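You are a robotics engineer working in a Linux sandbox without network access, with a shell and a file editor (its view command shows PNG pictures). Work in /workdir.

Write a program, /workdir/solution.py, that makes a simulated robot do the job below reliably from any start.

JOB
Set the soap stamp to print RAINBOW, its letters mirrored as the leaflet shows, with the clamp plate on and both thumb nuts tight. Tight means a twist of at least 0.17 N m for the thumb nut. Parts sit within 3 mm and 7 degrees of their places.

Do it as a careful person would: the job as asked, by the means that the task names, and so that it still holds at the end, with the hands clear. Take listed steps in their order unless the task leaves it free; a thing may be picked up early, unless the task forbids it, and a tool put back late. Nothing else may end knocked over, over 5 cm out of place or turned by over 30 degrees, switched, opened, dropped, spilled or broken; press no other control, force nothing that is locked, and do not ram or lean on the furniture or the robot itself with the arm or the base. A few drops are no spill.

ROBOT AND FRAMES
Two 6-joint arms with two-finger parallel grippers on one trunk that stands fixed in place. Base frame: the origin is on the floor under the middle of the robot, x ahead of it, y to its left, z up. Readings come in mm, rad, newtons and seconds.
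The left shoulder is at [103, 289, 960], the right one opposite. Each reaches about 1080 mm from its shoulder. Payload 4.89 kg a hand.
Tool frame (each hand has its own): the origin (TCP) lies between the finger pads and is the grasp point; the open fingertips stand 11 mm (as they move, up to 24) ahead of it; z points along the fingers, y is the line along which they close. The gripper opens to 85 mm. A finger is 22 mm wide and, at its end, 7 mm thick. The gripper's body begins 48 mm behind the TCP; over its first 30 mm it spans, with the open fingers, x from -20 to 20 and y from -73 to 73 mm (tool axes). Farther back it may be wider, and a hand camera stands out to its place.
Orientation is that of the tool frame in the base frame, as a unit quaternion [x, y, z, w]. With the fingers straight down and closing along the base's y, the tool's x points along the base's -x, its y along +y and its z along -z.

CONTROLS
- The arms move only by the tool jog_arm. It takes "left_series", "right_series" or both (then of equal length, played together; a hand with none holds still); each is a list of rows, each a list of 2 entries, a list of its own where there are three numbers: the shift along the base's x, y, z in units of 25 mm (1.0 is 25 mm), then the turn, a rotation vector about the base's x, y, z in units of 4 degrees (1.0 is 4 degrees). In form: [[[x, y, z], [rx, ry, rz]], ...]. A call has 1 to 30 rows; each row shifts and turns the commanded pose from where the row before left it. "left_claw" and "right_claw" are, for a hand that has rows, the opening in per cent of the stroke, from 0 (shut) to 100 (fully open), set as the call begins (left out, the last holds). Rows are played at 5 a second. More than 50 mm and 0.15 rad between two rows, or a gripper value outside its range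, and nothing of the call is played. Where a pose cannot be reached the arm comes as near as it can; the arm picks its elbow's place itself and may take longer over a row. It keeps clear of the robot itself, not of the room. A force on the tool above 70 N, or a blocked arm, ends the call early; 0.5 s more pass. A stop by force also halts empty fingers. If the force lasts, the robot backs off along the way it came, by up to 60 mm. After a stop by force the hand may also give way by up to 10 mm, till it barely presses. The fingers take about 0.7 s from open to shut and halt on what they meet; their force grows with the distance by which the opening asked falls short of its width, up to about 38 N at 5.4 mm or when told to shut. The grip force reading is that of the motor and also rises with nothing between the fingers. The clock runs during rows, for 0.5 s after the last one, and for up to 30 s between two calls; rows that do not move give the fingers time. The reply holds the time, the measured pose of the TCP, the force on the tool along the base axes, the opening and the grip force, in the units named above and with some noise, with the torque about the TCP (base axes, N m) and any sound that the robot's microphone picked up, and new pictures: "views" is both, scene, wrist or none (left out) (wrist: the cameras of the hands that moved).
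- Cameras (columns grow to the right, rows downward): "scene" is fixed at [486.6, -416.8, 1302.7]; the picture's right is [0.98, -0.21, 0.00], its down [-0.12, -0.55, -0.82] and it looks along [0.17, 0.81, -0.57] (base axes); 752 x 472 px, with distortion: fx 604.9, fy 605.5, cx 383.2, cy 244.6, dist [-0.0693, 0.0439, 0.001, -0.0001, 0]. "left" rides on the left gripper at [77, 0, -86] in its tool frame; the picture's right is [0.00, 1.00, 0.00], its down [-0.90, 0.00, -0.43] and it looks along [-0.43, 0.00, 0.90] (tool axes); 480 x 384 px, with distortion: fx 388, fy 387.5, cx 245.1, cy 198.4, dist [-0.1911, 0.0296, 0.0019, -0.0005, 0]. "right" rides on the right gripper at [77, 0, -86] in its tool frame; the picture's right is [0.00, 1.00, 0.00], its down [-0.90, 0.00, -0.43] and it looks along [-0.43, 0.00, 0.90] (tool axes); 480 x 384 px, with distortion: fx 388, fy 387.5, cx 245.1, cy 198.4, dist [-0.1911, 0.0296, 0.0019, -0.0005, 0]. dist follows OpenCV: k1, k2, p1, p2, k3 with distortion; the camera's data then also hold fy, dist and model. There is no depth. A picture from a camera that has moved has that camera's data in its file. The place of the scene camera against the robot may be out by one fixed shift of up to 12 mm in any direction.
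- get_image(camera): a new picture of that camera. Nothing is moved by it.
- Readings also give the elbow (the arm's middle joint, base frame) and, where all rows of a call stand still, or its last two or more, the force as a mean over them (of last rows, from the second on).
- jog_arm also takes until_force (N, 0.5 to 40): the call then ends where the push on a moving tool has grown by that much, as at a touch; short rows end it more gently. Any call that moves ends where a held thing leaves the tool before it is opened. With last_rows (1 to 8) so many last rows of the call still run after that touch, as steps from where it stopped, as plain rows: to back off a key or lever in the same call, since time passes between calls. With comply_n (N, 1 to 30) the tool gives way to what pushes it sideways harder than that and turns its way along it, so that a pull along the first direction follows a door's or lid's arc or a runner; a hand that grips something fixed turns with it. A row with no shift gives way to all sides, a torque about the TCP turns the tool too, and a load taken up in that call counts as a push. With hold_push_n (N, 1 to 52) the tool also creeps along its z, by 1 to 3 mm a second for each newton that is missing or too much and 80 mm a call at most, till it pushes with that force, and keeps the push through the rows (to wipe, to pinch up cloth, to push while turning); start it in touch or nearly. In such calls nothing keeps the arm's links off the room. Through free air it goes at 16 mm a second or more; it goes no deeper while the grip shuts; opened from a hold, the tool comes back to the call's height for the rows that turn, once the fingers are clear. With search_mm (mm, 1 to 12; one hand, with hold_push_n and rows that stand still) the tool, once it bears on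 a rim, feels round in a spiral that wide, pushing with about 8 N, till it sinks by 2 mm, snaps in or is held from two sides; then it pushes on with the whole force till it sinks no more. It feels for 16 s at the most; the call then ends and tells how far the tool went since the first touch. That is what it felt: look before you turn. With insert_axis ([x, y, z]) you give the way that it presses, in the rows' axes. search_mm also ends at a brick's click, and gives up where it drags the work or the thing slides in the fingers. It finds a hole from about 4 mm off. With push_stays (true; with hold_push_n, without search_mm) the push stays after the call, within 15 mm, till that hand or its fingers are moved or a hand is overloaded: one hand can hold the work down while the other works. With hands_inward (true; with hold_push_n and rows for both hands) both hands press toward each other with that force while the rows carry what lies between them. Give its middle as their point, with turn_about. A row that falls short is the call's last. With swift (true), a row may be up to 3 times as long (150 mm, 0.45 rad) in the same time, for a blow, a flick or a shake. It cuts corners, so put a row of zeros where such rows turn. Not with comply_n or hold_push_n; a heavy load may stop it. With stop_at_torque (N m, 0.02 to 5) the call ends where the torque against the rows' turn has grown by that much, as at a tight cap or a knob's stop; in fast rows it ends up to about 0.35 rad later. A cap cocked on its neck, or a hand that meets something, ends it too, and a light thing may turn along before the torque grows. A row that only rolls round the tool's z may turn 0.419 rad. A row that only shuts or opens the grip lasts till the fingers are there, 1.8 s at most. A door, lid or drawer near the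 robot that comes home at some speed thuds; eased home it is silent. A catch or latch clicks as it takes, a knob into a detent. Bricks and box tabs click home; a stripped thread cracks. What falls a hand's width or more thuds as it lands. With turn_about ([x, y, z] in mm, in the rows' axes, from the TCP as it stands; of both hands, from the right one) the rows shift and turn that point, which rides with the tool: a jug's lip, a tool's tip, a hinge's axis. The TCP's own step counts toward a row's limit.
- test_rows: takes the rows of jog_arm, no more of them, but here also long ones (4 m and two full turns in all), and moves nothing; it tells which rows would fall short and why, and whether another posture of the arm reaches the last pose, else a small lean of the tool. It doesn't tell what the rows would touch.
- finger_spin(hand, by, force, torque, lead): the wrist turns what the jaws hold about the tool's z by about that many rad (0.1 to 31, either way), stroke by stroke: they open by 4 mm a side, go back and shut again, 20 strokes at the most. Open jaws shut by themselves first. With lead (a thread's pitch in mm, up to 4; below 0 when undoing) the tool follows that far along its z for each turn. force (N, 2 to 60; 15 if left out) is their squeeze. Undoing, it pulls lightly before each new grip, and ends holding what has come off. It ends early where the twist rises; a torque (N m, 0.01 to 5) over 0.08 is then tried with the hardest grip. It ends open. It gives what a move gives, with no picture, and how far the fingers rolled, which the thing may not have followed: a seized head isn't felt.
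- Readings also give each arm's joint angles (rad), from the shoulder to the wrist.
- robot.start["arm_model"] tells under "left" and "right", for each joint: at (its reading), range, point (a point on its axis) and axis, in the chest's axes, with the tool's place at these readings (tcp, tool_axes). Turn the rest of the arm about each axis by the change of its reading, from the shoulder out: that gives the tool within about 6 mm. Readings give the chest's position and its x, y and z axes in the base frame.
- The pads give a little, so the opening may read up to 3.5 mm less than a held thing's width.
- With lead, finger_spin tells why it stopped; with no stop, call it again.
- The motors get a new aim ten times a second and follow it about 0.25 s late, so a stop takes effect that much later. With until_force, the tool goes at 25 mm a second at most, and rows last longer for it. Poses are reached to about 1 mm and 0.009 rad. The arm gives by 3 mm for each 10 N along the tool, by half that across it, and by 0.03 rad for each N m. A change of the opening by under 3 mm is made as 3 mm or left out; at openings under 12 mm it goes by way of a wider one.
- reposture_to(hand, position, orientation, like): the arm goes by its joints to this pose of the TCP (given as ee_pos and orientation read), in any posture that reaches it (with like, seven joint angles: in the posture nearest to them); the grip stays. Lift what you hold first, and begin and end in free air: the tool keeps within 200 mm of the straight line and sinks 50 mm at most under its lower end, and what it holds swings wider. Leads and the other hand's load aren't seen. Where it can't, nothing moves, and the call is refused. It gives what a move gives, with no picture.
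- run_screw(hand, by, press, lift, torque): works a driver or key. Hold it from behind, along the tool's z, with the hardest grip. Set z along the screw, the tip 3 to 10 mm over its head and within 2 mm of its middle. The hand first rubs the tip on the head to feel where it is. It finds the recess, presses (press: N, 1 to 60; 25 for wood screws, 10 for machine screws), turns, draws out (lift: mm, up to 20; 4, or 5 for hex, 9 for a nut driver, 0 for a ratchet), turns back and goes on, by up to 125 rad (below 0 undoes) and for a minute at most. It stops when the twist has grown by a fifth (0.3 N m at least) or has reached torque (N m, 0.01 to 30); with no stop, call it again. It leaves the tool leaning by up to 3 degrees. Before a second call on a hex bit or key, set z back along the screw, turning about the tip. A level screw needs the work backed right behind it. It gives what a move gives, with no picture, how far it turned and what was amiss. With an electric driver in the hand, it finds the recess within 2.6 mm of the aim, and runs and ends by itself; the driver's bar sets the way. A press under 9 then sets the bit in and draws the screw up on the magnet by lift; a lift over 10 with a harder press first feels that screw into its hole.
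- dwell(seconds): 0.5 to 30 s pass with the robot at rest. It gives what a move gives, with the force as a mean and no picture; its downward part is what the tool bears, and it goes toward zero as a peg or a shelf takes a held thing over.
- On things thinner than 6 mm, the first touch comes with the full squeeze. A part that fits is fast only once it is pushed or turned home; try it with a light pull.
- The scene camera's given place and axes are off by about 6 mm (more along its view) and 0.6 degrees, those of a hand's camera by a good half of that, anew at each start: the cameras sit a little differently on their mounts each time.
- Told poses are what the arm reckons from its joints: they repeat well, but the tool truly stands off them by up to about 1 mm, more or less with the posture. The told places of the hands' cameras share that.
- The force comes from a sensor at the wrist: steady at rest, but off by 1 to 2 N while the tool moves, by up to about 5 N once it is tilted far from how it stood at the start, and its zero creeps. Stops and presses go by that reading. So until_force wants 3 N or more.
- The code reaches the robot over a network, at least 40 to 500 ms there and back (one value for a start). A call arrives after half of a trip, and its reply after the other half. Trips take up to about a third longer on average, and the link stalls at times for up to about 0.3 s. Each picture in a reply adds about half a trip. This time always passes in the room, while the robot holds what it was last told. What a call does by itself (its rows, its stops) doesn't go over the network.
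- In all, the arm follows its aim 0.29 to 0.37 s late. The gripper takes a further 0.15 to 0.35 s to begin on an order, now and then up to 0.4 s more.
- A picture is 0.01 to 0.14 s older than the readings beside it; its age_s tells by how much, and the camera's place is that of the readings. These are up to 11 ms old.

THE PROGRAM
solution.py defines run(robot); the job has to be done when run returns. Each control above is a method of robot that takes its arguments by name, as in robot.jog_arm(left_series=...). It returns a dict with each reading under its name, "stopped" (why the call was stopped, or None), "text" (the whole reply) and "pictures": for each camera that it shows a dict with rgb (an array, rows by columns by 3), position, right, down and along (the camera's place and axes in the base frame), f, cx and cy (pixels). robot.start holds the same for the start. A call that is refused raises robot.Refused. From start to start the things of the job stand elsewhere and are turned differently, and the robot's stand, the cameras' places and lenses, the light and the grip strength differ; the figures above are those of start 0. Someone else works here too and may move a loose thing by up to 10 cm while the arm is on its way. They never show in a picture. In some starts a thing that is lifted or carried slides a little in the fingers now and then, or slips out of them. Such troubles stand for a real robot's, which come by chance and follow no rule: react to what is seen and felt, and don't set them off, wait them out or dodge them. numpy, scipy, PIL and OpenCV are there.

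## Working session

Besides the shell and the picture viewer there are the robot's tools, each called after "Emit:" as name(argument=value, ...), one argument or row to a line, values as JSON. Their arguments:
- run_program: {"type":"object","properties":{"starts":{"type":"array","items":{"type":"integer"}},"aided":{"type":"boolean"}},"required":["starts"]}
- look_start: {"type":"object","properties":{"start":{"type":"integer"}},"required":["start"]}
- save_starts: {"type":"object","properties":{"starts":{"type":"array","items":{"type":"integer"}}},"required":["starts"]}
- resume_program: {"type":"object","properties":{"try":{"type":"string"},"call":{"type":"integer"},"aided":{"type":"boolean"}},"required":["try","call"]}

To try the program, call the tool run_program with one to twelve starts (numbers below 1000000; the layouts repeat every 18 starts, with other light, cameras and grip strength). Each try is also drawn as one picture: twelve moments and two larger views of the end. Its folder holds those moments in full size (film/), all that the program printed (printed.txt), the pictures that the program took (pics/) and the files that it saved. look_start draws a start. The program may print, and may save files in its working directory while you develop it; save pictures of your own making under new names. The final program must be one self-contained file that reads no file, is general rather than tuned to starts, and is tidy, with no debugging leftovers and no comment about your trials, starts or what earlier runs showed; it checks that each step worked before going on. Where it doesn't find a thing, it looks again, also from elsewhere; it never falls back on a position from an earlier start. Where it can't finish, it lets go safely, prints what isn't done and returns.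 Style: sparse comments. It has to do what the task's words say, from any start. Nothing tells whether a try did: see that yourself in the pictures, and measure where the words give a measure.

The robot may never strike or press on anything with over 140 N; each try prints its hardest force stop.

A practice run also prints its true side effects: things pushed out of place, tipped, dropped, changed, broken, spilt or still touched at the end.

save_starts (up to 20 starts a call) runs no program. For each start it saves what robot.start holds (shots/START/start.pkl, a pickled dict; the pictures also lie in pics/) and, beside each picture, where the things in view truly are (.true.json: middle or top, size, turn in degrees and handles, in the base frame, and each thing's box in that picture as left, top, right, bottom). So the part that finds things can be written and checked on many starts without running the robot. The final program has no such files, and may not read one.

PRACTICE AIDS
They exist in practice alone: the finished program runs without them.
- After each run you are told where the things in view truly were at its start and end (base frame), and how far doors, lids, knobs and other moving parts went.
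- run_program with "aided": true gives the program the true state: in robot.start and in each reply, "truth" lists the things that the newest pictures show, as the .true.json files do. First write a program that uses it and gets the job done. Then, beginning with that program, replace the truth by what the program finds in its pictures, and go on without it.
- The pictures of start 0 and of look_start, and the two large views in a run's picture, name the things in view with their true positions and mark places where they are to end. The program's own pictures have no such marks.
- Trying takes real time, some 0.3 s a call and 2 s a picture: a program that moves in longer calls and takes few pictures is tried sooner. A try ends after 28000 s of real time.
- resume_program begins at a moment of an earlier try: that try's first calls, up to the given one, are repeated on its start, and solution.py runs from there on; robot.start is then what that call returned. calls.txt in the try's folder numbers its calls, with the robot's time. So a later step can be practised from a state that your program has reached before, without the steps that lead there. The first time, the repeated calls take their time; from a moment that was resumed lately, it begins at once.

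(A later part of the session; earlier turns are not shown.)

```bash
cd /workdir; ls; wc -l src/*.py; cat build.sh; cat dev/q8.py
```

```text
__pycache__
bak
build.sh
dev
pics
resume.sh
runs
shots
solution.py
src
start0
tools_montage.py
view
  238 src/a_geometry.py
   73 src/b_camera.py
   61 src/c_room.py
  298 src/d_vision.py
  127 src/d_vision2.py
  176 src/e_arm.py
  106 src/f_planner.py
  201 src/g_scene.py
  117 src/h_grasps.py
  524 src/i_job.py
 1921 total
#!/bin/bash
# usage: build.sh [extra files]; "final" = no recorder
cd /workdir
if [ "$1" = final ]; then cat src/*.py | grep -v '#DBG' > solution.py; else cat src/*.py "$@" dev/rec.py > solution.py; fi
python3 -m py_compile solution.py && wc -l solution.py
from common import *
SOL.dbg=lambda *a:None
# false alarms of the adoption test, and the wide refit, on recorded views after each letter
res=[]
for run in ['026_start%d'%s for s in (90,91,93,94,95,96,97,98)]:
    L=log(run); S=pickle.load(open(f'/workdir/runs/{run}/states.pkl','rb'))
    for k in S:
        job=unpack(S[k],None); n=len(job.scene.mounted)
        if 0<n<7 and L[k]['pictures']:
            v=view_of(L[k]); name=ROW[n]
            P=job.scene.holder.pose@shift(job.row_end+WIDTH[name]/2+1,0,POCKET_FLOOR+GLYPH_HEIGHT)
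            res.append(max([s for s,nm,_ in read_glyph(v,P) if nm==name]+[0]))
    k=max(S); job=unpack(S[k],None); v=view_of(pics(L)[-1]); H=job.scene.holder; P0=H.pose.copy(); out=[]
    for d in (shift(),shift(7,0),shift(-5,4),shift(0,-4)@turn(z=1.5)):
        job.scene.put(H,P0@d); t0=time.time(); job.scene.refit(H,v,wide=True); out.append(place(inv(P0)@H.pose)[:2].round(1).tolist())
    print(run,out,round(time.time()-t0,1),[int(job.scene.shows(p,v,0.65)) for p in job.scene.mounted])
print(np.sort(res)[-8:])
```

```bash
cd /workdir; cat src/a_geometry.py src/b_camera.py src/c_room.py
```

```text
"""Sets the soap stamp to RAINBOW. The left arm does the work and finds all parts with its hand camera.

Lengths are in mm, angles in degrees; poses are 4 x 4 matrices in the base frame.
"""
from contextlib import suppress
from copy import copy
from functools import lru_cache
from itertools import combinations, count, islice, product

import cv2
import numpy as np
from scipy.optimize import least_squares
from scipy.spatial import cKDTree
from scipy.spatial.transform import Rotation

ROW, SPARES = "WOBNIAR", ("P", "E")
SAME_BOTH_WAYS = ("O", "N", "I", "holder", "plate")
WIDTH = dict(W=21.0, O=16.9, B=13.4, N=15.0, I=9.4, A=16.1, R=14.3, P=12.4, E=11.6)
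TABLE_HEIGHT = 740.0
POCKET_END, POCKET_FLOOR, RIM, STUD, STUD_TOP, PLATE_TOP = 54.5, 12.0, 20.0, 88.0, 37.0, 28.0
REST_HEIGHT, NUT_START = 14.0, 33.6
THREAD_TURN = 30.0  # rad that a nut takes at least from the stud's tip down to the plate
UP = np.array([0.0, 0.0, 1.0])
NUMBERS = count()


class Trouble(Exception):
    """A step did not work and may be tried again."""


class GiveUp(Exception):
    """The job cannot be finished."""


# Poses

def shift(x=0.0, y=0.0, z=0.0):
    T = np.eye(4)
    T[:3, 3] = x, y, z
    return T


def turn(x=0.0, y=0.0, z=0.0):
    T = np.eye(4)
    T[:3, :3] = cv2.Rodrigues(np.radians([x, y, z]))[0]
    return T


def inv(T):
    out = np.eye(4)
    out[:3, :3] = T[:3, :3].T
    out[:3, 3] = -T[:3, 3] @ T[:3, :3]
    return out


def apply(T, points):
    return np.asarray(points, float) @ T[:3, :3].T + T[:3, 3]


def place(T):
    return T[:3, 3]


def rotvec(T):
    return Rotation.from_matrix(T[:3, :3]).as_rotvec(degrees=True)


def yaw(T):
    return np.degrees(np.arctan2(T[1, 0], T[0, 0]))


def tilt(T):
    return np.degrees(np.arccos(np.clip(T[2, 2], -1, 1)))


def wrap(angle, period=360):
    return (angle + period / 2) % period - period / 2


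def norm(v):
    return np.linalg.norm(v, axis=-1)


def distance(A, B):
    return norm(place(A) - place(B))


def close(A, B, length, angle):
    return distance(A, B) < length and norm(rotvec(A @ inv(B))) < angle


DOWN = turn(y=180)


# Shapes

def box(half_x, half_y, bottom, top, x=0.0, y=0.0):
    return [(x - half_x, y - half_y, bottom), (x + half_x, y + half_y, top)]


def corners(boxes):
    return np.array([c for lo, hi in boxes for c in product(*zip(lo, hi))], float)


def box_gap(points, boxes):
    """Lower bound of the distance from each point to the nearest box, negative inside."""
    p = points[:, None]
    return np.maximum(boxes[:, 0] - p, p - boxes[:, 1]).max(2).min(1)


def blocked(points, eye, boxes, grow):
    """Which points have a box between them and the eye."""
    ray = eye - points
    ray = np.where(abs(ray) < 1e-6, 1e-6, ray)[:, None]
    a = (boxes[:, 0] - grow - points[:, None]) / ray
    b = (boxes[:, 1] + grow - points[:, None]) / ray
    enter, leave = np.minimum(a, b).max(2), np.maximum(a, b).min(2)
    return ((enter < leave) & (leave > 0) & (enter < 1)).any(1)


def loop(points):
    return list(zip(points, points[1:] + points[:1]))


def rectangle(half_x, half_y, z):
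    return loop([(-half_x, -half_y, z), (half_x, -half_y, z), (half_x, half_y, z), (-half_x, half_y, z)])


def uprights(half_x, half_y, bottom, top):
    return [((x, y, bottom), (x, y, top)) for x in (-half_x, half_x) for y in (-half_y, half_y)]


def circle(radius, z, x=0.0, sides=12):
    radius /= np.cos(np.pi / sides)
    return loop([(x + radius * np.cos(a), radius * np.sin(a), z) for a in np.arange(sides) * 2 * np.pi / sides])


def edge_samples(edges, spacing):
    points, tangents = [], []
    for a, b in np.array(edges, float):
        length = norm(b - a)
        count = max(1, int((length - 1) / spacing))
        points += [a + (b - a) * (k + 0.5) / count for k in range(count)]
        tangents += [(b - a) / length] * count
    return np.array(points), np.array(tangents)


class Shape:
    """Visible edges, upright rods (x, radius, bottom, top) and the boxes that fill the solid."""

    def __init__(self, edges, boxes, rods=(), spacing=2.0):
        self.points, self.tangents = edge_samples(edges, spacing)
        self.boxes = np.array(boxes, float)
        self.rods = rods
        self.hull = np.vstack([self.points[::2], corners(boxes)])
        self.radius = norm(self.hull).max()
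        self.centre = self.boxes[0].mean(0) * UP

    def frame(self, eye):
        """Points close together on all edges that show from the eye."""
        ribs = [(a, b) for part in self.boxes for a, b in combinations(corners([part]), 2) if np.sum(a != b) == 1]
        points = np.vstack([edge_samples(ribs, 1.0)[0], self.outline(eye)[0]])
        return points[~blocked(points, eye, self.boxes, -0.25)]

    def outline(self, eye):
        points, tangents = [self.points], [self.tangents]
        for x, radius, bottom, top in self.rods:
            side = np.cross(eye - (x, 0, 0), UP)
            side *= radius / max(norm(side), 1e-6)
            for sign, z in product((-1, 1), np.arange(bottom + 1, top - 0.5, 1.5)):
                points.append([sign * side + (x, 0, z)])
                tangents.append([UP])
        return np.vstack(points), np.vstack(tangents)


def block_shape(width):
    w = width / 2
    edges = rectangle(w, 8.95, 34) + rectangle(w, 12, 0) + uprights(w, 8.95, 8, 34) + uprights(w, 12, 0, 8)
    edges += [((-w, y, 8), (w, y, 8)) for y in (-12, 12)]
    return Shape(edges, [box(w, 8.95, 0, 34), box(w, 12, 0, 8), box(w - 2, 7, 34, 36)])


SHAPES = {name: block_shape(width) for name, width in WIDTH.items()}
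SHAPES["holder"] = Shape(
    rectangle(106, 23.6, RIM) + rectangle(POCKET_END, 12.85, RIM),
    [box(106, 23.6, 0, RIM)] + [box(2, 2, RIM, STUD_TOP, x) for x in (-STUD, STUD)],
    [(x, 2.95, RIM + 2, STUD_TOP) for x in (-STUD, STUD)], 2.5)
SHAPES["plate"] = Shape(
    rectangle(104.2, 19.7, 8) + rectangle(55.4, 9.75, 8) + circle(3.6, 8, -STUD, 8) + circle(3.6, 8, STUD, 8),
    [box(104.2, 5, 0, 8, y=y) for y in (-14.7, 14.7)] + [box(24.4, 19.7, 0, 8, x) for x in (-79.8, 79.8)], (), 2.5)
SHAPES["nut"] = Shape(
    circle(12.05, 14, sides=28) + circle(3.3, 14, sides=14) + circle(12.05, 4, sides=28)
    + circle(5.7, 0, sides=20) + circle(3.3, 0, sides=14),
    [box(11.2, 4.8, 4, 14), box(4.8, 11.2, 4, 14), box(8.6, 8.6, 4, 14), box(4.5, 4.5, 0, 4)], [(0, 12.2, 4, 14)])
SHAPES["rest"] = Shape(
    rectangle(76, 8, REST_HEIGHT),
    [box(76, 8, 0, REST_HEIGHT)] + [box(6, 28, 0, REST_HEIGHT, x) for x in (-70, 70)], (), 4.0)


class Thing:
    """A stray is a thing that has fallen and does not stand squarely on the table."""

    stray = False

    def __init__(self, name, pose, seen_from=np.inf):
        self.name, self.pose, self.seen_from = name, pose, seen_from
        self.misses, self.seen_in, self.number = 0, None, next(NUMBERS)

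    @property
    def shape(self):
        return SHAPES[self.name]

    @property
    def middle(self):
        return apply(self.pose, self.shape.centre)

    def contains(self, point):
        return box_gap(apply(inv(self.pose), [point]), self.shape.boxes)[0] < 1


def fingertip(opening):
    """How far the fingertips stand ahead of the TCP."""
    return 24 - 57.15 * (1 - np.sqrt(1 - (opening / 114.3 - 0.087) ** 2))


@lru_cache(None)
def finger_boxes(opening):
    tip, half = fingertip(opening), opening / 2
    parts = [(11, 0, 7.5, 38, 0), (8, 7, 14, 45, 4), (12, 7, 36, 64, 39), (14, 20, 44, 85, 50)]
    return np.array([box(x, (b - a) / 2, tip - back, tip - front, y=side * (half + (a + b) / 2))
                     for x, a, b, back, front in parts for side in (-1, 1)])


@lru_cache(None)
def hand_boxes(opening):
    body = [box(22, opening / 4 + 54, -98, fingertip(opening) - 58), box(42, 45, -200, -76),
            box(36, 20, -126, -74, x=70), box(16, 20, -144, -84, x=-50)]
    return np.vstack([finger_boxes(opening), body])


# Pictures

class View:
    """One picture of the hand camera. All views share the correction of the camera's mount."""

    mount = np.eye(4)

    def __init__(self, picture, tool, opening):
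        self.rgb = np.asarray(picture["rgb"], np.float32)
        self.tool, self.opening = tool, int(round(opening))
        self.focal = np.array([picture["f"], picture.get("fy", picture["f"])])
        self.centre = np.array([picture["cx"], picture["cy"]])
        self.dist = np.array(picture.get("dist", np.zeros(5)), float)
        u, _, vt = np.linalg.svd(np.array([picture["right"], picture["down"], picture["along"]]).T)
        self.told = shift(*picture["position"])
        self.told[:3, :3] = u @ vt

    @property
    def pose(self):
        return self.told @ View.mount

    @property
    def eye(self):
        return place(self.pose)

    def project(self, points):
        q = apply(inv(self.pose), points)
        x, y = q[..., 0] / np.maximum(q[..., 2], 1), q[..., 1] / np.maximum(q[..., 2], 1)
        r = np.minimum(x * x + y * y, 1.5)
        k1, k2, p1, p2, k3 = self.dist
        gain = 1 + r * (k1 + r * (k2 + r * k3))
        u = x * gain + 2 * p1 * x * y + p2 * (r + 2 * x * x)
        v = y * gain + 2 * p2 * x * y + p1 * (r + 2 * y * y)
        return np.stack([u, v], -1) * self.focal + self.centre

    def inside(self, uv, border=5):
        return ((uv > border) & (uv < np.array(self.rgb.shape[1::-1]) - 1 - border)).all(-1)

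    def sees(self, points, border=5):
        back = inv(self.tool)
        hidden = blocked(apply(back, points), apply(back, self.eye), finger_boxes(self.opening), 0.3)
        return self.inside(self.project(points), border) & ~hidden

    def sample(self, uv, image=None):
        flat = uv.reshape(len(uv), -1, 2).astype(np.float32)
        out = cv2.remap(self.rgb if image is None else image, flat, None, cv2.INTER_LINEAR,
                        borderMode=cv2.BORDER_REPLICATE)
        return out.reshape(uv.shape[:-1] + out.shape[2:])

    def free_mask(self):
        """1 where the picture does not show the fingers."""
        mask = np.ones(self.rgb.shape[:2], np.uint8)
        for part in finger_boxes(self.opening):
            outline = cv2.convexHull(self.project(apply(self.tool, corners([part]))).astype(np.int32))
            cv2.fillConvexPoly(mask, outline, 0)
        return cv2.erode(mask, np.ones((9, 9), np.uint8))

    def flatten(self, points):
        """The colours at a grid of points, and which of them are in sight."""
        uv = self.project(points)
        return self.sample(uv), self.inside(uv, 1) & (self.sample(uv, self.free_mask()) > 0)


def grid(T, half_x, half_y, step):
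    x, y = np.meshgrid(np.arange(-half_x, half_x + 1e-6, step), np.arange(-half_y, half_y + 1e-6, step),
                       indexing="ij")
    return apply(T, np.stack([x, y, 0 * x], -1))


def warmth(rgb):
    return np.log((rgb[..., 0] + 8) / (rgb[..., 2] + 8))


# The room

def table_tone(view):
    """The warmth of the table top: the coolest colour that fills a good part of the picture."""
    values = cv2.GaussianBlur(warmth(view.rgb), (0, 0), 1.5)[view.free_mask() > 0]
    levels = np.arange(-1, 1, 0.01)
    share = np.array([np.mean(abs(values - level) < 0.04) for level in levels])
    first = levels[np.argmax(share > min(0.05, share.max() / 2))]
    return float(np.median(values[abs(values - first - 0.04) < 0.08]))


class Room:
    """The table's top and edges. The wall stands at its left edge and the leaflet leans back at its far side."""

    top = TABLE_HEIGHT

    def glance(self, view):
        """Takes the table's near left corner from one view, and for the rest assumes a small table."""
        self.tone = table_tone(view)
        self.measure([view])
        self.back, self.slant, self.right = self.front + 340, 0, self.left - 600

    def measure(self, views):
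        cells = grid(shift(750, 300, self.top), 540, 600, 3)
        seen, cool = np.zeros((2,) + cells.shape[:2], np.float32)
        for view in views:
            rgb, valid = view.flatten(cells)
            seen += valid
            cool += valid & (cv2.blur(warmth(rgb), (3, 3)) < self.tone + 0.14)
        mask = cv2.morphologyEx((cool > 0.4 * seen).astype(np.uint8), cv2.MORPH_OPEN, np.ones((7, 7), np.uint8))
        count, labels, stats, _ = cv2.connectedComponentsWithStats(mask)
        if count < 2 or stats[1:, cv2.CC_STAT_AREA].max() < 1000:
            raise Trouble("the table is not in sight")
        table = labels == 1 + np.argmax(stats[1:, cv2.CC_STAT_AREA])
        x, y = cells[:, 0, 0], cells[0, :, 1]
        columns = np.flatnonzero(table.sum(0) > 10)
        self.right, self.left = y[columns[0]], y[columns[-1]]
        self.front = np.median(x[table.argmax(0)[columns]])
        far = x[::-1][table[::-1].argmax(0)[columns]]
        lines = product(np.arange(-0.45, 0.46, 0.015), np.arange(far.min(), far.max(), 2))
        self.slant, self.back = max(lines, key=lambda l: np.sum(abs(far - l[1] - l[0] * (y[columns] - self.left + 300)) < 5))

    def behind(self, points):
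        """How far points lie beyond the leaflet's foot."""
        return points[..., 0] - self.back - self.slant * (points[..., 1] - self.left + 300)

    def inset(self, points):
        """How far points lie inside the free part of the top."""
        x, y, before = points[..., 0], points[..., 1], -self.behind(points)
        return np.minimum.reduce([x - self.front, self.left - y, y - self.right, np.where(before > 0, before, -99)])

    def holds(self, points, margin=0.0):
        return self.inset(points) > margin

    def gap(self, points):
        y, height = points[:, 1], points[:, 2] - self.top
        beside = np.minimum(np.maximum(y - self.right + 8, height - 23), np.maximum(y - self.right + 75, height - 130))
        leaflet = 0.8 * (0.7 * height - self.behind(points)) - 6
        return min(height.min(), (self.left - y).min(), leaflet.min(), beside.min())
```

```bash
cd /workdir; cat src/d_vision.py src/d_vision2.py
```

```text
# Fitting a shape's edges to pictures

FLAT = (5, 5, 0.001, 0.001, 0.001, 10)


def hidden(points, view, thing, others, grow):
    """Which points of a thing lie behind another thing."""
    behind = np.zeros(len(points), bool)
    for other in others:
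        if other is not thing and distance(other.pose, thing.pose) < other.shape.radius + thing.shape.radius + 80:
            back = inv(other.pose)
            behind |= blocked(apply(back, points), apply(back, view.eye), other.shape.boxes, grow)
    return behind


def match_edges(view, thing, others, reach):
    """For the thing's edge points in sight: the points, the pixel gradient across the edge, and where the edge shows."""
    eye = apply(inv(thing.pose), view.eye)
    points, tangents = thing.shape.outline(eye)
    keep = ~blocked(points, eye, thing.shape.boxes, -0.25)
    points, tangents = apply(thing.pose, points[keep]), tangents[keep] @ thing.pose[:3, :3].T
    keep = view.sees(points) & ~hidden(points, view, thing, others, -0.3)
    uv = view.project(points)
    jacobian = np.stack([view.project(points + 0.1 * axis) - uv for axis in np.eye(3)], -1) / 0.1
    along = np.einsum("nij,nj->ni", jacobian, tangents)
    keep &= norm(along) > 0.3 * view.focal[0] / norm(points - view.eye)
    if not keep.any():
        return np.zeros((0, 3)), np.zeros((0, 3)), np.zeros(0)
    points, uv, jacobian, along = points[keep], uv[keep], jacobian[keep], along[keep] / norm(along[keep])[:, None]
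    across = along[:, ::-1] * (-1, 1)
    steps = np.arange(-reach - 1.25, reach + 1.3, 0.5)
    taps = uv[:, None, None] + across[:, None, None] * steps[:, None, None]
    profile = view.sample(taps + along[:, None, None] * np.arange(-1.5, 2)[:, None]).mean(2)
    strength, steps = norm(profile[:, 3:] - profile[:, :-3]), (steps[3:] + steps[:-3]) / 2
    before, middle, after = strength[:, :-2], strength[:, 1:-1], strength[:, 2:]
    peaks = np.where((middle >= before) & (middle > after) & (middle > 8), np.sqrt(middle), 0)
    pick = np.arange(len(points)), np.argmax(peaks * np.exp(-(steps[1:-1] / reach) ** 2), 1)
    offset = steps[1:-1][pick[1]] + 0.25 * (before - after)[pick] / np.minimum(before - 2 * middle + after, -1e-6)[pick]
    return points, np.einsum("ni,nij->nj", across, jacobian), np.where(peaks[pick] > 0, offset, np.nan)


def support(view, thing, others=()):
    """The share of the thing's edge points in sight that lie on an edge of the picture, and their number."""
    offset = match_edges(view, thing, others, 2)[2]
    return float(np.nansum(np.exp(-(offset / 1.0) ** 2)) / max(len(offset), 1)), len(offset)


def twist_rows(points, gradient, frame):
    return np.hstack([gradient @ frame[:3, :3], np.radians(np.cross(points - place(frame), gradient)) @ frame[:3, :3]])


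def solve(rows, offsets, spread, so_far, scale):
    prior, step = np.diag(1 / np.square(spread)), np.zeros(len(spread))
    for _ in range(8):
        weight = 1 / (1 + ((rows @ step - offsets) / scale) ** 2)
        step = np.linalg.solve(rows.T @ (rows * weight[:, None]) + prior, rows.T @ (weight * offsets) - prior @ so_far)
    return step


def nudge(frame, step):
    return frame @ shift(*step[:3]) @ turn(*step[3:]) @ inv(frame)


def fit(thing, views, others=(), spread=FLAT, axes=np.eye(4), reaches=(4, 2.5, 2, 1.5), softness=0.25):
    """Moves the thing till its edges match; spread is how far it may shift along and turn about the given axes."""
    total = np.zeros(6)
    for reach in reaches:
        frame = axes.copy()
        frame[:3, 3] = thing.middle
        points, gradient, offsets = map(np.concatenate, zip(*[match_edges(v, thing, others, reach) for v in views]))
        found = np.isfinite(offsets)
        step = solve(twist_rows(points[found], gradient[found], frame), offsets[found], spread, total, reach * softness)
        thing.pose = nudge(frame, step) @ thing.pose
        total += step


def around(pose):
    return [pose @ shift(x, y) for x, y in ((0, 0), (2, 0), (-2, 0), (0, 2), (0, -2))]


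def best_fit(thing, views, others, starts, **options):
    """Fits from several starting poses and keeps the one that matches best. Returns its support."""
    results = []
    for thing.pose in starts:
        fit(thing, views, others, **options)
        shares, counts = np.transpose([support(view, thing, others) for view in views])
        results.append((shares @ counts / (counts.sum() + 5), thing.pose))
    share, thing.pose = max(results, key=lambda result: result[0])
    return share


def calibrate(sightings):
    """Sets the camera's mount so that all sightings of a thing agree. Returns the table's height."""
    things, told, rays, heights = map(np.array, zip(*sightings))
    sigma = norm(rays) / 900
    mean = (things[:, None] == things) / sigma ** 2
    mean /= mean.sum(1, keepdims=True)

    def residuals(p):
        T = told @ nudge(np.eye(4), p[:6])
        ray = np.einsum("nij,nj->ni", T[:, :3, :3], rays)
        spots = T[:, :2, 3] + ray[:, :2] * ((TABLE_HEIGHT + p[6] + heights - T[:, 2, 3]) / ray[:, 2])[:, None]
        return np.r_[((spots - mean @ spots) / sigma[:, None]).ravel(), p / (2.5, 2.5, 6, 0.4, 0.4, 0.4, 0.5)]

    p = least_squares(residuals, np.zeros(7), loss="soft_l1").x
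    View.mount = nudge(np.eye(4), p[:6])
    calibrate.dbg = p, np.median(abs(residuals(p)[:-7] * np.repeat(sigma, 2))) #DBG
    return TABLE_HEIGHT + p[6]


# Finding things

def arc(x, y, radius_x, radius_y, start, end):
    return [(x + radius_x * np.cos(a), y + radius_y * np.sin(a)) for a in np.radians(np.linspace(start, end, 17))]


# The middle lines of the strokes of each mirrored letter, seen from above.
STROKES = dict(
    W=[[(-7.7, 7), (-3.7, -5), (0, 6), (3.7, -5), (7.7, 7)]],
    O=[arc(0, 0, 5.7, 5.7, 0, 360)],
    B=[[(3.7, -7), (3.7, 7)], [(3.7, 5.8)] + arc(0, 3.1, 2.4, 2.7, 90, 270) + [(3.7, 0.4)],
       arc(-0.6, -2.7, 3.2, 3.1, 90, 270) + [(3.7, -5.8)]],
    N=[[(-4.8, 7), (-4.8, -5.5), (4.8, 5.5), (4.8, -7)]],
    I=[[(0, -7), (0, 7)]],
    A=[[(-5.1, -7), (0, 5.5), (5.1, -7)], [(-3, -1.9), (3, -1.9)]],
    R=[[(4.3, -7), (4.3, 7)], [(4.3, 5.8)] + arc(1.7, 2.9, 2.9, 2.9, 90, 270) + [(4.3, 0)], [(1.5, -0.5), (-3.5, -7)]],
    P=[[(3.5, -7), (3.5, 7)], [(3.5, 5.8)] + arc(0, 2.9, 3, 2.9, 90, 270) + [(3.5, 0)]],
    E=[[(2.8, -7), (2.8, 7)]] + [[(2.8, y), (-2.9, y)] for y in (-5.8, 0, 5.8)])
GLYPH_HEIGHT, GLYPH_STEP, GLYPH_HALF, GLYPH_PLAY = 35.0, 0.6, 18, 4


def glyph_ink(name, points):
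    """1 on the letter and 0 beside it, at points of the block's frame."""
    gap = np.full(points.shape[:-1], np.inf)
    for stroke in STROKES[name]:
        for a, b in zip(np.array(stroke, float), np.array(stroke[1:], float)):
            t = np.clip((points[..., :2] - a) @ (b - a) / ((b - a) @ (b - a)), 0, 1)
            gap = np.minimum(gap, norm(points[..., :2] - a - t[..., None] * (b - a)))
    return 1 / (1 + np.exp(np.maximum(gap - 1.5, abs(points[..., 1]) - 7.2) / 0.35))


@lru_cache(None)
def glyph_templates():
    labels, inks, faces = list(product(STROKES, range(0, 360, 5))), [], []
    for name, angle in labels:
        points = grid(turn(z=-angle), GLYPH_HALF * GLYPH_STEP, GLYPH_HALF * GLYPH_STEP, GLYPH_STEP).reshape(-1, 3)
        inks.append(glyph_ink(name, points))
        faces.append((abs(points[:, 0]) < WIDTH[name] / 2 - 0.4) & (abs(points[:, 1]) < 8.6))
    disc = np.tile(norm(points) < 11.5, (len(labels), 1))
    return labels, np.array(inks, np.float32), np.array(faces, np.float32), disc.astype(np.float32)


def correlation(patches, inks, masks):
    """Of each patch with each template, inside that template's mask."""
    patches = patches - patches.mean(1, keepdims=True)
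    count = masks.sum(1)
    inks = (inks - ((inks * masks).sum(1) / count)[:, None]) * masks
    variance = np.square(patches) @ masks.T - np.square(patches @ masks.T) / count
    return patches @ inks.T / np.sqrt(np.maximum(variance, 1e-6)) / norm(inks)


def purple(rgb):
    return np.log((rgb[..., 0] + 8) ** 0.6 * (rgb[..., 2] + 8) ** 0.4 / (rgb[..., 1] + 8))


def read_glyph(view, frame):
    """The likeliest letters around the origin of a frame in the letters' plane: (score, name, pose of the block)."""
    labels, inks, faces, disc = glyph_templates()
    half, size = (GLYPH_HALF + GLYPH_PLAY) * GLYPH_STEP, 2 * GLYPH_HALF + 1
    rgb = view.sample(view.project(grid(frame, half, half, GLYPH_STEP)))
    hue, dark = [np.lib.stride_tricks.sliding_window_view(image, (size, size)).reshape(-1, size * size)
                 for image in (purple(rgb), -rgb[..., 1])]
    scores = (correlation(hue, inks, disc) + correlation(dark, inks, faces)) / 2
    best, found = scores.max(0), []
    for k in np.argsort(-best):
        name, angle = labels[k]
        if best[k] < best.max() - 0.08:
            break
        period = 180 if name in SAME_BOTH_WAYS else 360
        if all(other != name or abs(wrap(angle - yaw(inv(frame) @ T), period)) > 17 for _, other, T in found):
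            x, y = (np.array(divmod(scores[:, k].argmax(), 2 * GLYPH_PLAY + 1)) - GLYPH_PLAY) * GLYPH_STEP
            found.append((float(best[k]), name, frame @ shift(x, y, -GLYPH_HEIGHT) @ turn(z=angle)))
    return found[:10]


def glyph_match(view, thing):
    """How well the top of a block shows its letter; 0 for other things."""
    if thing.name not in WIDTH:
        return 0.0
    points = grid(shift(z=GLYPH_HEIGHT), WIDTH[thing.name] / 2 - 0.4, 8.4, 0.6).reshape(-1, 3)
    rgb, ink = view.sample(view.project(apply(thing.pose, points)))[None], glyph_ink(thing.name, points)[None]
    return float(correlation(np.vstack([purple(rgb), -rgb[..., 1]]), ink, np.ones_like(ink)).mean())


def fit_held(thing, view, others):
    """Finds how a thing sits in the fingers, between which it may have slid down. Returns its support."""
    start, results = thing.pose, []
    for drop in np.arange(0, 19, 1.5):
        thing.pose = shift(z=-drop) @ start
        fit(thing, [view], others, (0.15, 0.001, 2, 0.001, 0.6, 0.001), view.tool, (3, 2, 1.5))
        share, count = support(view, thing, others)
        results.append((share * count / (count + 5) + glyph_match(view, thing) - 0.004 * drop, share, thing.pose))
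    _, share, thing.pose = max(results, key=lambda result: result[0])
    return share


def table_map(view, room, height, step):
    """The view laid flat at a height over the table: points, colours, and where the table is in sight."""
    points = grid(shift(room.front + 190, room.left - 300, room.top + height), 215, 320, step)
    rgb, valid = view.flatten(points)
    return points, rgb, valid & room.holds(points, -20)


def in_sight(view, thing, others, radius=10):
    """Whether the top of a small thing shows whole and from not too low."""
    top = np.r_[thing.middle[:2], apply(thing.pose, thing.shape.hull)[:, 2].max()]
    ray = view.eye - top
    return (ray[2] > 0.64 * norm(ray) and view.sees(top + np.array(circle(radius, 0))[:, 0]).all()
            and not hidden(top[None], view, thing, others, radius - 10)[0])


def find_blocks(view, room, others):
    points, rgb, valid = table_map(view, room, GLYPH_HEIGHT, 1.0)
    hue = purple(rgb) * valid
    ink = np.clip(cv2.GaussianBlur(hue, (0, 0), 1) - cv2.blur(hue, (41, 41)) / (cv2.blur(1.0 * valid, (41, 41)) + 1e-6), 0, 1)
    ink *= valid & (abs(warmth(rgb) - room.tone) < 0.55)
    blobs = [cv2.connectedComponentsWithStats(cv2.morphologyEx(np.uint8(ink > level), cv2.MORPH_CLOSE, np.ones((size, size))))
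             for level, size in ((0.09, 5), (0.055, 3), (0.14, 1))]
    found = []
    for left, top, width, height, area in np.vstack([stats[1:] for _, _, stats, _ in blobs]):
        centre = points[top, left] + ((height - 1) / 2, (width - 1) / 2, 0)
        if not 15 < area < 420 or max(width, height) > 30 or any(norm((t.middle - centre)[:2]) < 9 for t in found):
            continue
        if not in_sight(view, Thing("I", shift(*centre[:2], room.top)), others):
            continue
        options = []
        for score, name, pose in read_glyph(view, shift(*centre)):
            if score > 0.58:
                block = Thing(name, pose, norm(view.eye - centre))
                fit(block, [view], others, (1.5, 1.5, 0.001, 0.001, 0.001, 6), reaches=(2.5, 2, 1.5))
                options.append((score, support(view, block, others)[0], block))
        if options:
            score, share, block = max(options, key=lambda o: o[0] + 0.4 * o[1])
            block.dbg = score, share, options #DBG
            if score > 0.62 and share > 0.42:
                found.append(block)
    return found


def find_nuts(view, room, others):
    points, rgb, valid = table_map(view, room, 11, 1.0)
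    brass = np.clip(np.maximum((warmth(rgb) - room.tone - 0.3) / 0.4, (rgb[..., 1] - 200) / 40), 0, 1)
    radius = norm(grid(np.eye(4), 20, 20, 1.0))
    kernel = 1.0 * ((radius > 4.5) & (radius < 12)) - 0.5 * ((radius > 14) & (radius < 20))
    response = cv2.filter2D(((2 * brass - 1) * valid).astype(np.float32), -1, kernel / abs(kernel).sum())
    found = []
    for at in np.argwhere((response > 0.45) & (response == cv2.dilate(response, np.ones((21, 21))))):
        nut = Thing("nut", shift(*points[tuple(at)][:2], room.top))
        nut.seen_from = norm(view.eye - nut.middle)
        if in_sight(view, nut, others) and all(distance(nut.pose, other.pose) > 15 for other in found):
            share = best_fit(nut, [view], others, around(nut.pose), spread=(3, 3, 0.001, 0.001, 0.001, 0.001))
            hole, face = [np.median(view.sample(view.project(apply(nut.pose, circle(r, 14))))[..., 0]) for r in (1.5, 7)]
            flipped = Thing("nut", nut.pose @ shift(z=14) @ turn(x=180))
            share_flipped = best_fit(flipped, [view], others, around(flipped.pose), spread=(3, 3, 0.001, 0.001, 0.001, 0.001))
            nut.dbg = share, share_flipped, hole / face #DBG
            if share > max(0.4, share_flipped + 0.1) and hole < 0.6 * face:
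                found.append(nut)
    return found


def find_bar(name, views, room, height):
    """Where the holder or the plate lies, roughly."""
    total, seen = 0, 0
    for view in views:
        points, rgb, valid = table_map(view, room, height, 2.0)
        cast = warmth(rgb) - room.tone
        if name == "plate":
            match = np.clip(-cast / 0.6, 0, 1)
        else:
            glare = rgb[..., 1] / np.median(rgb[..., 1][valid]) - 1.3 if valid.any() else 0
            match = np.clip(np.maximum(cast / 0.2, glare / 0.3), 0, 1)
        total, seen = total + (2 * match - 1) * valid, seen + valid
    evidence = (total / np.maximum(seen, 1) - 0.3 * (seen == 0)).astype(np.float32)
    half_x, half_y = SHAPES[name].hull.max(0)[:2]
    best = (-np.inf, None)
    for angle in np.arange(-180, 0, 2.0):
        local = abs(grid(turn(z=-angle), 120, 120, 2.0))
        beyond = np.maximum(local[..., 0] - half_x, local[..., 1] - half_y)
        kernel = np.where(beyond < 0, 1.0, -1.0 * (beyond < 12))
        if name == "plate":
            kernel[(local[..., 0] < 55) & (local[..., 1] < 10)] = 0
        response = cv2.filter2D(evidence, -1, kernel / abs(kernel).sum(), borderType=cv2.BORDER_CONSTANT)
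        at = np.unravel_index(response.argmax(), response.shape)
        if response[at] > best[0]:
            best = (response[at], shift(*points[at][:2], room.top) @ turn(z=angle))
    return best


# Finding a thing that has fallen and may lie any way up

@lru_cache(None)
def stances(name):
    """The poses in which a thing can lie on a level top, the upright one first."""
    turns = [turn()]
    if name in WIDTH:
        turns += [turn(y=90), turn(y=-90), turn(x=96.6), turn(x=-96.6), turn(x=180)]
    if name == "nut":
        turns += [turn(x=90) @ turn(z=angle) for angle in range(0, 360, 30)] + [turn(x=180)]
    shape = SHAPES[name]
    return [shift(*-apply(T, shape.centre)[:2], -apply(T, shape.hull)[:, 2].min()) @ T for T in turns]


@lru_cache(None)
def aspects(name):
    """Many lines of sight; for each, pairs of points along the edges that show; and points inside the solid."""
    shape, random = SHAPES[name], np.random.default_rng(0)
    directions, pairs = Rotation.random(500, random).apply(UP), []
    for eye in shape.centre + 250 * directions:
        points, tangents = shape.outline(eye)
        shown = np.flatnonzero(~blocked(points, eye, shape.boxes, -0.25))
        pick = shown[np.linspace(0, len(shown) - 1, 48).astype(int)] if len(shown) else np.zeros(48, int)
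        pairs.append([points[pick], points[pick] + tangents[pick]])
    low, high = shape.boxes[np.arange(16) % min(len(shape.boxes), 4)].transpose(1, 0, 2)
    inner = low + (high - low) * random.uniform(0.15, 0.85, (16, 3))
    return directions, np.array(pairs) - shape.centre, inner - shape.centre


class Clues:
    """What a view shows that the known things do not explain: edges, by their direction, and a thing's colour."""

    def __init__(self, name, view, room, others):
        self.name, self.view = name, view
        table = grid(shift(room.front + 190, room.left - 300, room.top), 220, 320, 2)
        uv = view.project(table[room.holds(table, -12)])
        u, v = uv[view.inside(uv, 0)].round().astype(int).T
        on_table = np.zeros(view.rgb.shape[:2], np.uint8)
        on_table[v, u] = 1
        covered = 1 - view.free_mask() * cv2.dilate(on_table, np.ones((7, 7), np.uint8))
        for other in others:
            for part in other.shape.boxes:
                outline = view.project(apply(other.pose, corners([part]))).round().astype(np.int32)
                if other.shape.radius < 50:
                    cv2.fillConvexPoly(covered, cv2.convexHull(outline), 1)
            for u, v in view.project(apply(other.pose, other.shape.frame(apply(inv(other.pose), view.eye)))):
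                cv2.circle(covered, (round(u), round(v)), 1, 1, -1)
        self.open = cv2.dilate(covered, np.ones((3, 3), np.uint8)) == 0
        image = cv2.GaussianBlur(np.sqrt(view.rgb), (0, 0), 0.8)
        gx, gy = cv2.Sobel(image, -1, 1, 0), cv2.Sobel(image, -1, 0, 1)
        angle = np.arctan2(2 * (gx * gy).sum(2), (gx * gx - gy * gy).sum(2)) / 2
        strength = norm(np.dstack([gx, gy]))
        strength *= 100 / max(4 * np.median(strength), 1.6)
        edges = self.open & (cv2.Canny(*[(strength * f(angle)).astype(np.int16) for f in (np.cos, np.sin)], 100, 200,
                                       L2gradient=True) > 0)
        self.distances = np.array([cv2.distanceTransform(
            np.uint8(~(edges & (abs(wrap(np.degrees(angle) - 90 - 15 * k, 180)) < 20))), cv2.DIST_L2, 3) for k in range(12)])
        cast = cv2.GaussianBlur(warmth(view.rgb), (0, 0), 1) - room.tone
        glare = view.rgb[..., 1] / np.median(view.rgb[..., 1]) - 1.4
        colour = dict(plate=-cast / 0.5, nut=np.maximum(cast / 0.3 - 1, glare)).get(name, np.maximum(cast / 0.2, glare / 0.3))
        self.colour = np.clip(colour, 0, 1)
        self.interest = cv2.GaussianBlur(np.float32(edges * cv2.dilate(self.colour, np.ones((5, 5)))), (0, 0), 9)

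    def look_up(self, image, points, default, *layer):
        uv = self.view.project(points)
        valid = self.view.inside(uv, 0)
        u, v = np.moveaxis(np.where(valid[..., None], uv.round(), 0).astype(int), -1, 0)
        return np.where(valid & self.open[v, u], image[(*layer, v, u)], default)

    def score(self, rotations, centres, blur):
        """How well each of many poses of the thing accounts for the clues."""
        directions, pairs, inner = aspects(self.name)
        pairs = pairs[np.argmax(rotations.inv().apply(self.view.eye - centres) @ directions.T, 1)]
        matrices = rotations.as_matrix().transpose(0, 2, 1)
        points, ahead = (pairs[:, k] @ matrices + centres[:, None] for k in (0, 1))
        du, dv = np.moveaxis(self.view.project(ahead) - self.view.project(points), -1, 0)
        layer = np.round(np.degrees(np.arctan2(dv, du)) / 15).astype(int) % 12
        edges = 1 / (1 + (self.look_up(self.distances, points, 1.5 * blur, layer) / blur) ** 2)
        return edges.mean(1) * (0.3 + 0.7 * self.look_up(self.colour, inner @ matrices + centres[:, None], 0.5).mean(1))


def evolve(clues, rotations, centres, floor, random):
    """Breeds the poses that fit the clues best. Returns the best one."""
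    shape = SHAPES[clues[0].name]
    spans = abs(shape.hull - shape.centre).max(0)
    levers = np.sqrt(spans @ spans - spans ** 2)
    box = corners(shape.boxes) - shape.centre
    for step in 5.0 * 0.75 ** np.arange(9):
        centres[:, 2] = np.maximum(centres[:, 2], floor - 1 - (rotations.as_matrix()[:, 2] @ box.T).min(1))
        order = np.argsort(-sum(clue.score(rotations, centres, 1 + step) for clue in clues))
        pose = shift(*centres[order[0]]) @ turn(*rotations[order[0]].as_rotvec(degrees=True)) @ shift(*-shape.centre)
        parents = np.tile(order[:int(40 * step) + 10], 12)
        noise = 0.5 * step * random.normal(size=(len(parents), 6)) * (np.arange(len(parents)) >= len(parents) / 12)[:, None]
        rotations = rotations[parents] * Rotation.from_rotvec(noise[:, 3:] / levers)
        centres = centres[parents] + noise[:, :3]
    return pose


def find_strays(name, views, room, others):
    """Likely poses of a thing in these views: (its score in each view, the thing)."""
    clues, random = [Clues(name, view, room, others) for view in views], np.random.default_rng(0)
    count, seeds = 4000, []
    if name in ("holder", "plate"):
        pose = find_bar(name, views, room, 16)[1]
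        for roll in (0, -30, 30):
            turns = random.normal((roll, 0, yaw(pose)), (12, 5, 3), (count, 3))
            seeds.append((Rotation.from_euler("xyz", turns, degrees=True), random.normal(place(pose) + 18 * UP, (6, 6, 12), (count, 3))))
    else:
        cells = np.vstack([grid(shift(room.front + 190, room.left - 300, room.top + z), 200, 300, 5).reshape(-1, 3)
                           for z in range(8, 60, 6)])
        cells = cells[room.holds(cells, 4)]
        interest = np.sort([clue.look_up(clue.interest, cells, 0.01) for clue in clues], 0)[-3:].prod(0)
        resting = Rotation.from_matrix(np.array(stances(name))[:, :3, :3])
        for _ in range(4):
            centre = cells[interest.argmax()]
            interest[norm(cells - centre) < 28] = 0
            level = Rotation.from_rotvec(random.uniform(0, 2 * np.pi, (count, 1)) * UP) * resting[np.arange(count) % len(resting)]
            seeds += [(rotations, random.normal(centre, 6, (count, 3))) for rotations in (level, Rotation.random(count, random))]
    options = []
    for rotations, centres in seeds:
        thing = Thing(name, evolve(clues, rotations, centres, room.top, random))
        fit(thing, views, others, (1, 1, 1, 3, 3, 3), reaches=(2.5, 2, 1.5))
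        rotation = Rotation.from_matrix(thing.pose[None, :3, :3])
        options.append(([clue.score(rotation, thing.middle[None], 1.5)[0] for clue in clues], thing))
    return options
```

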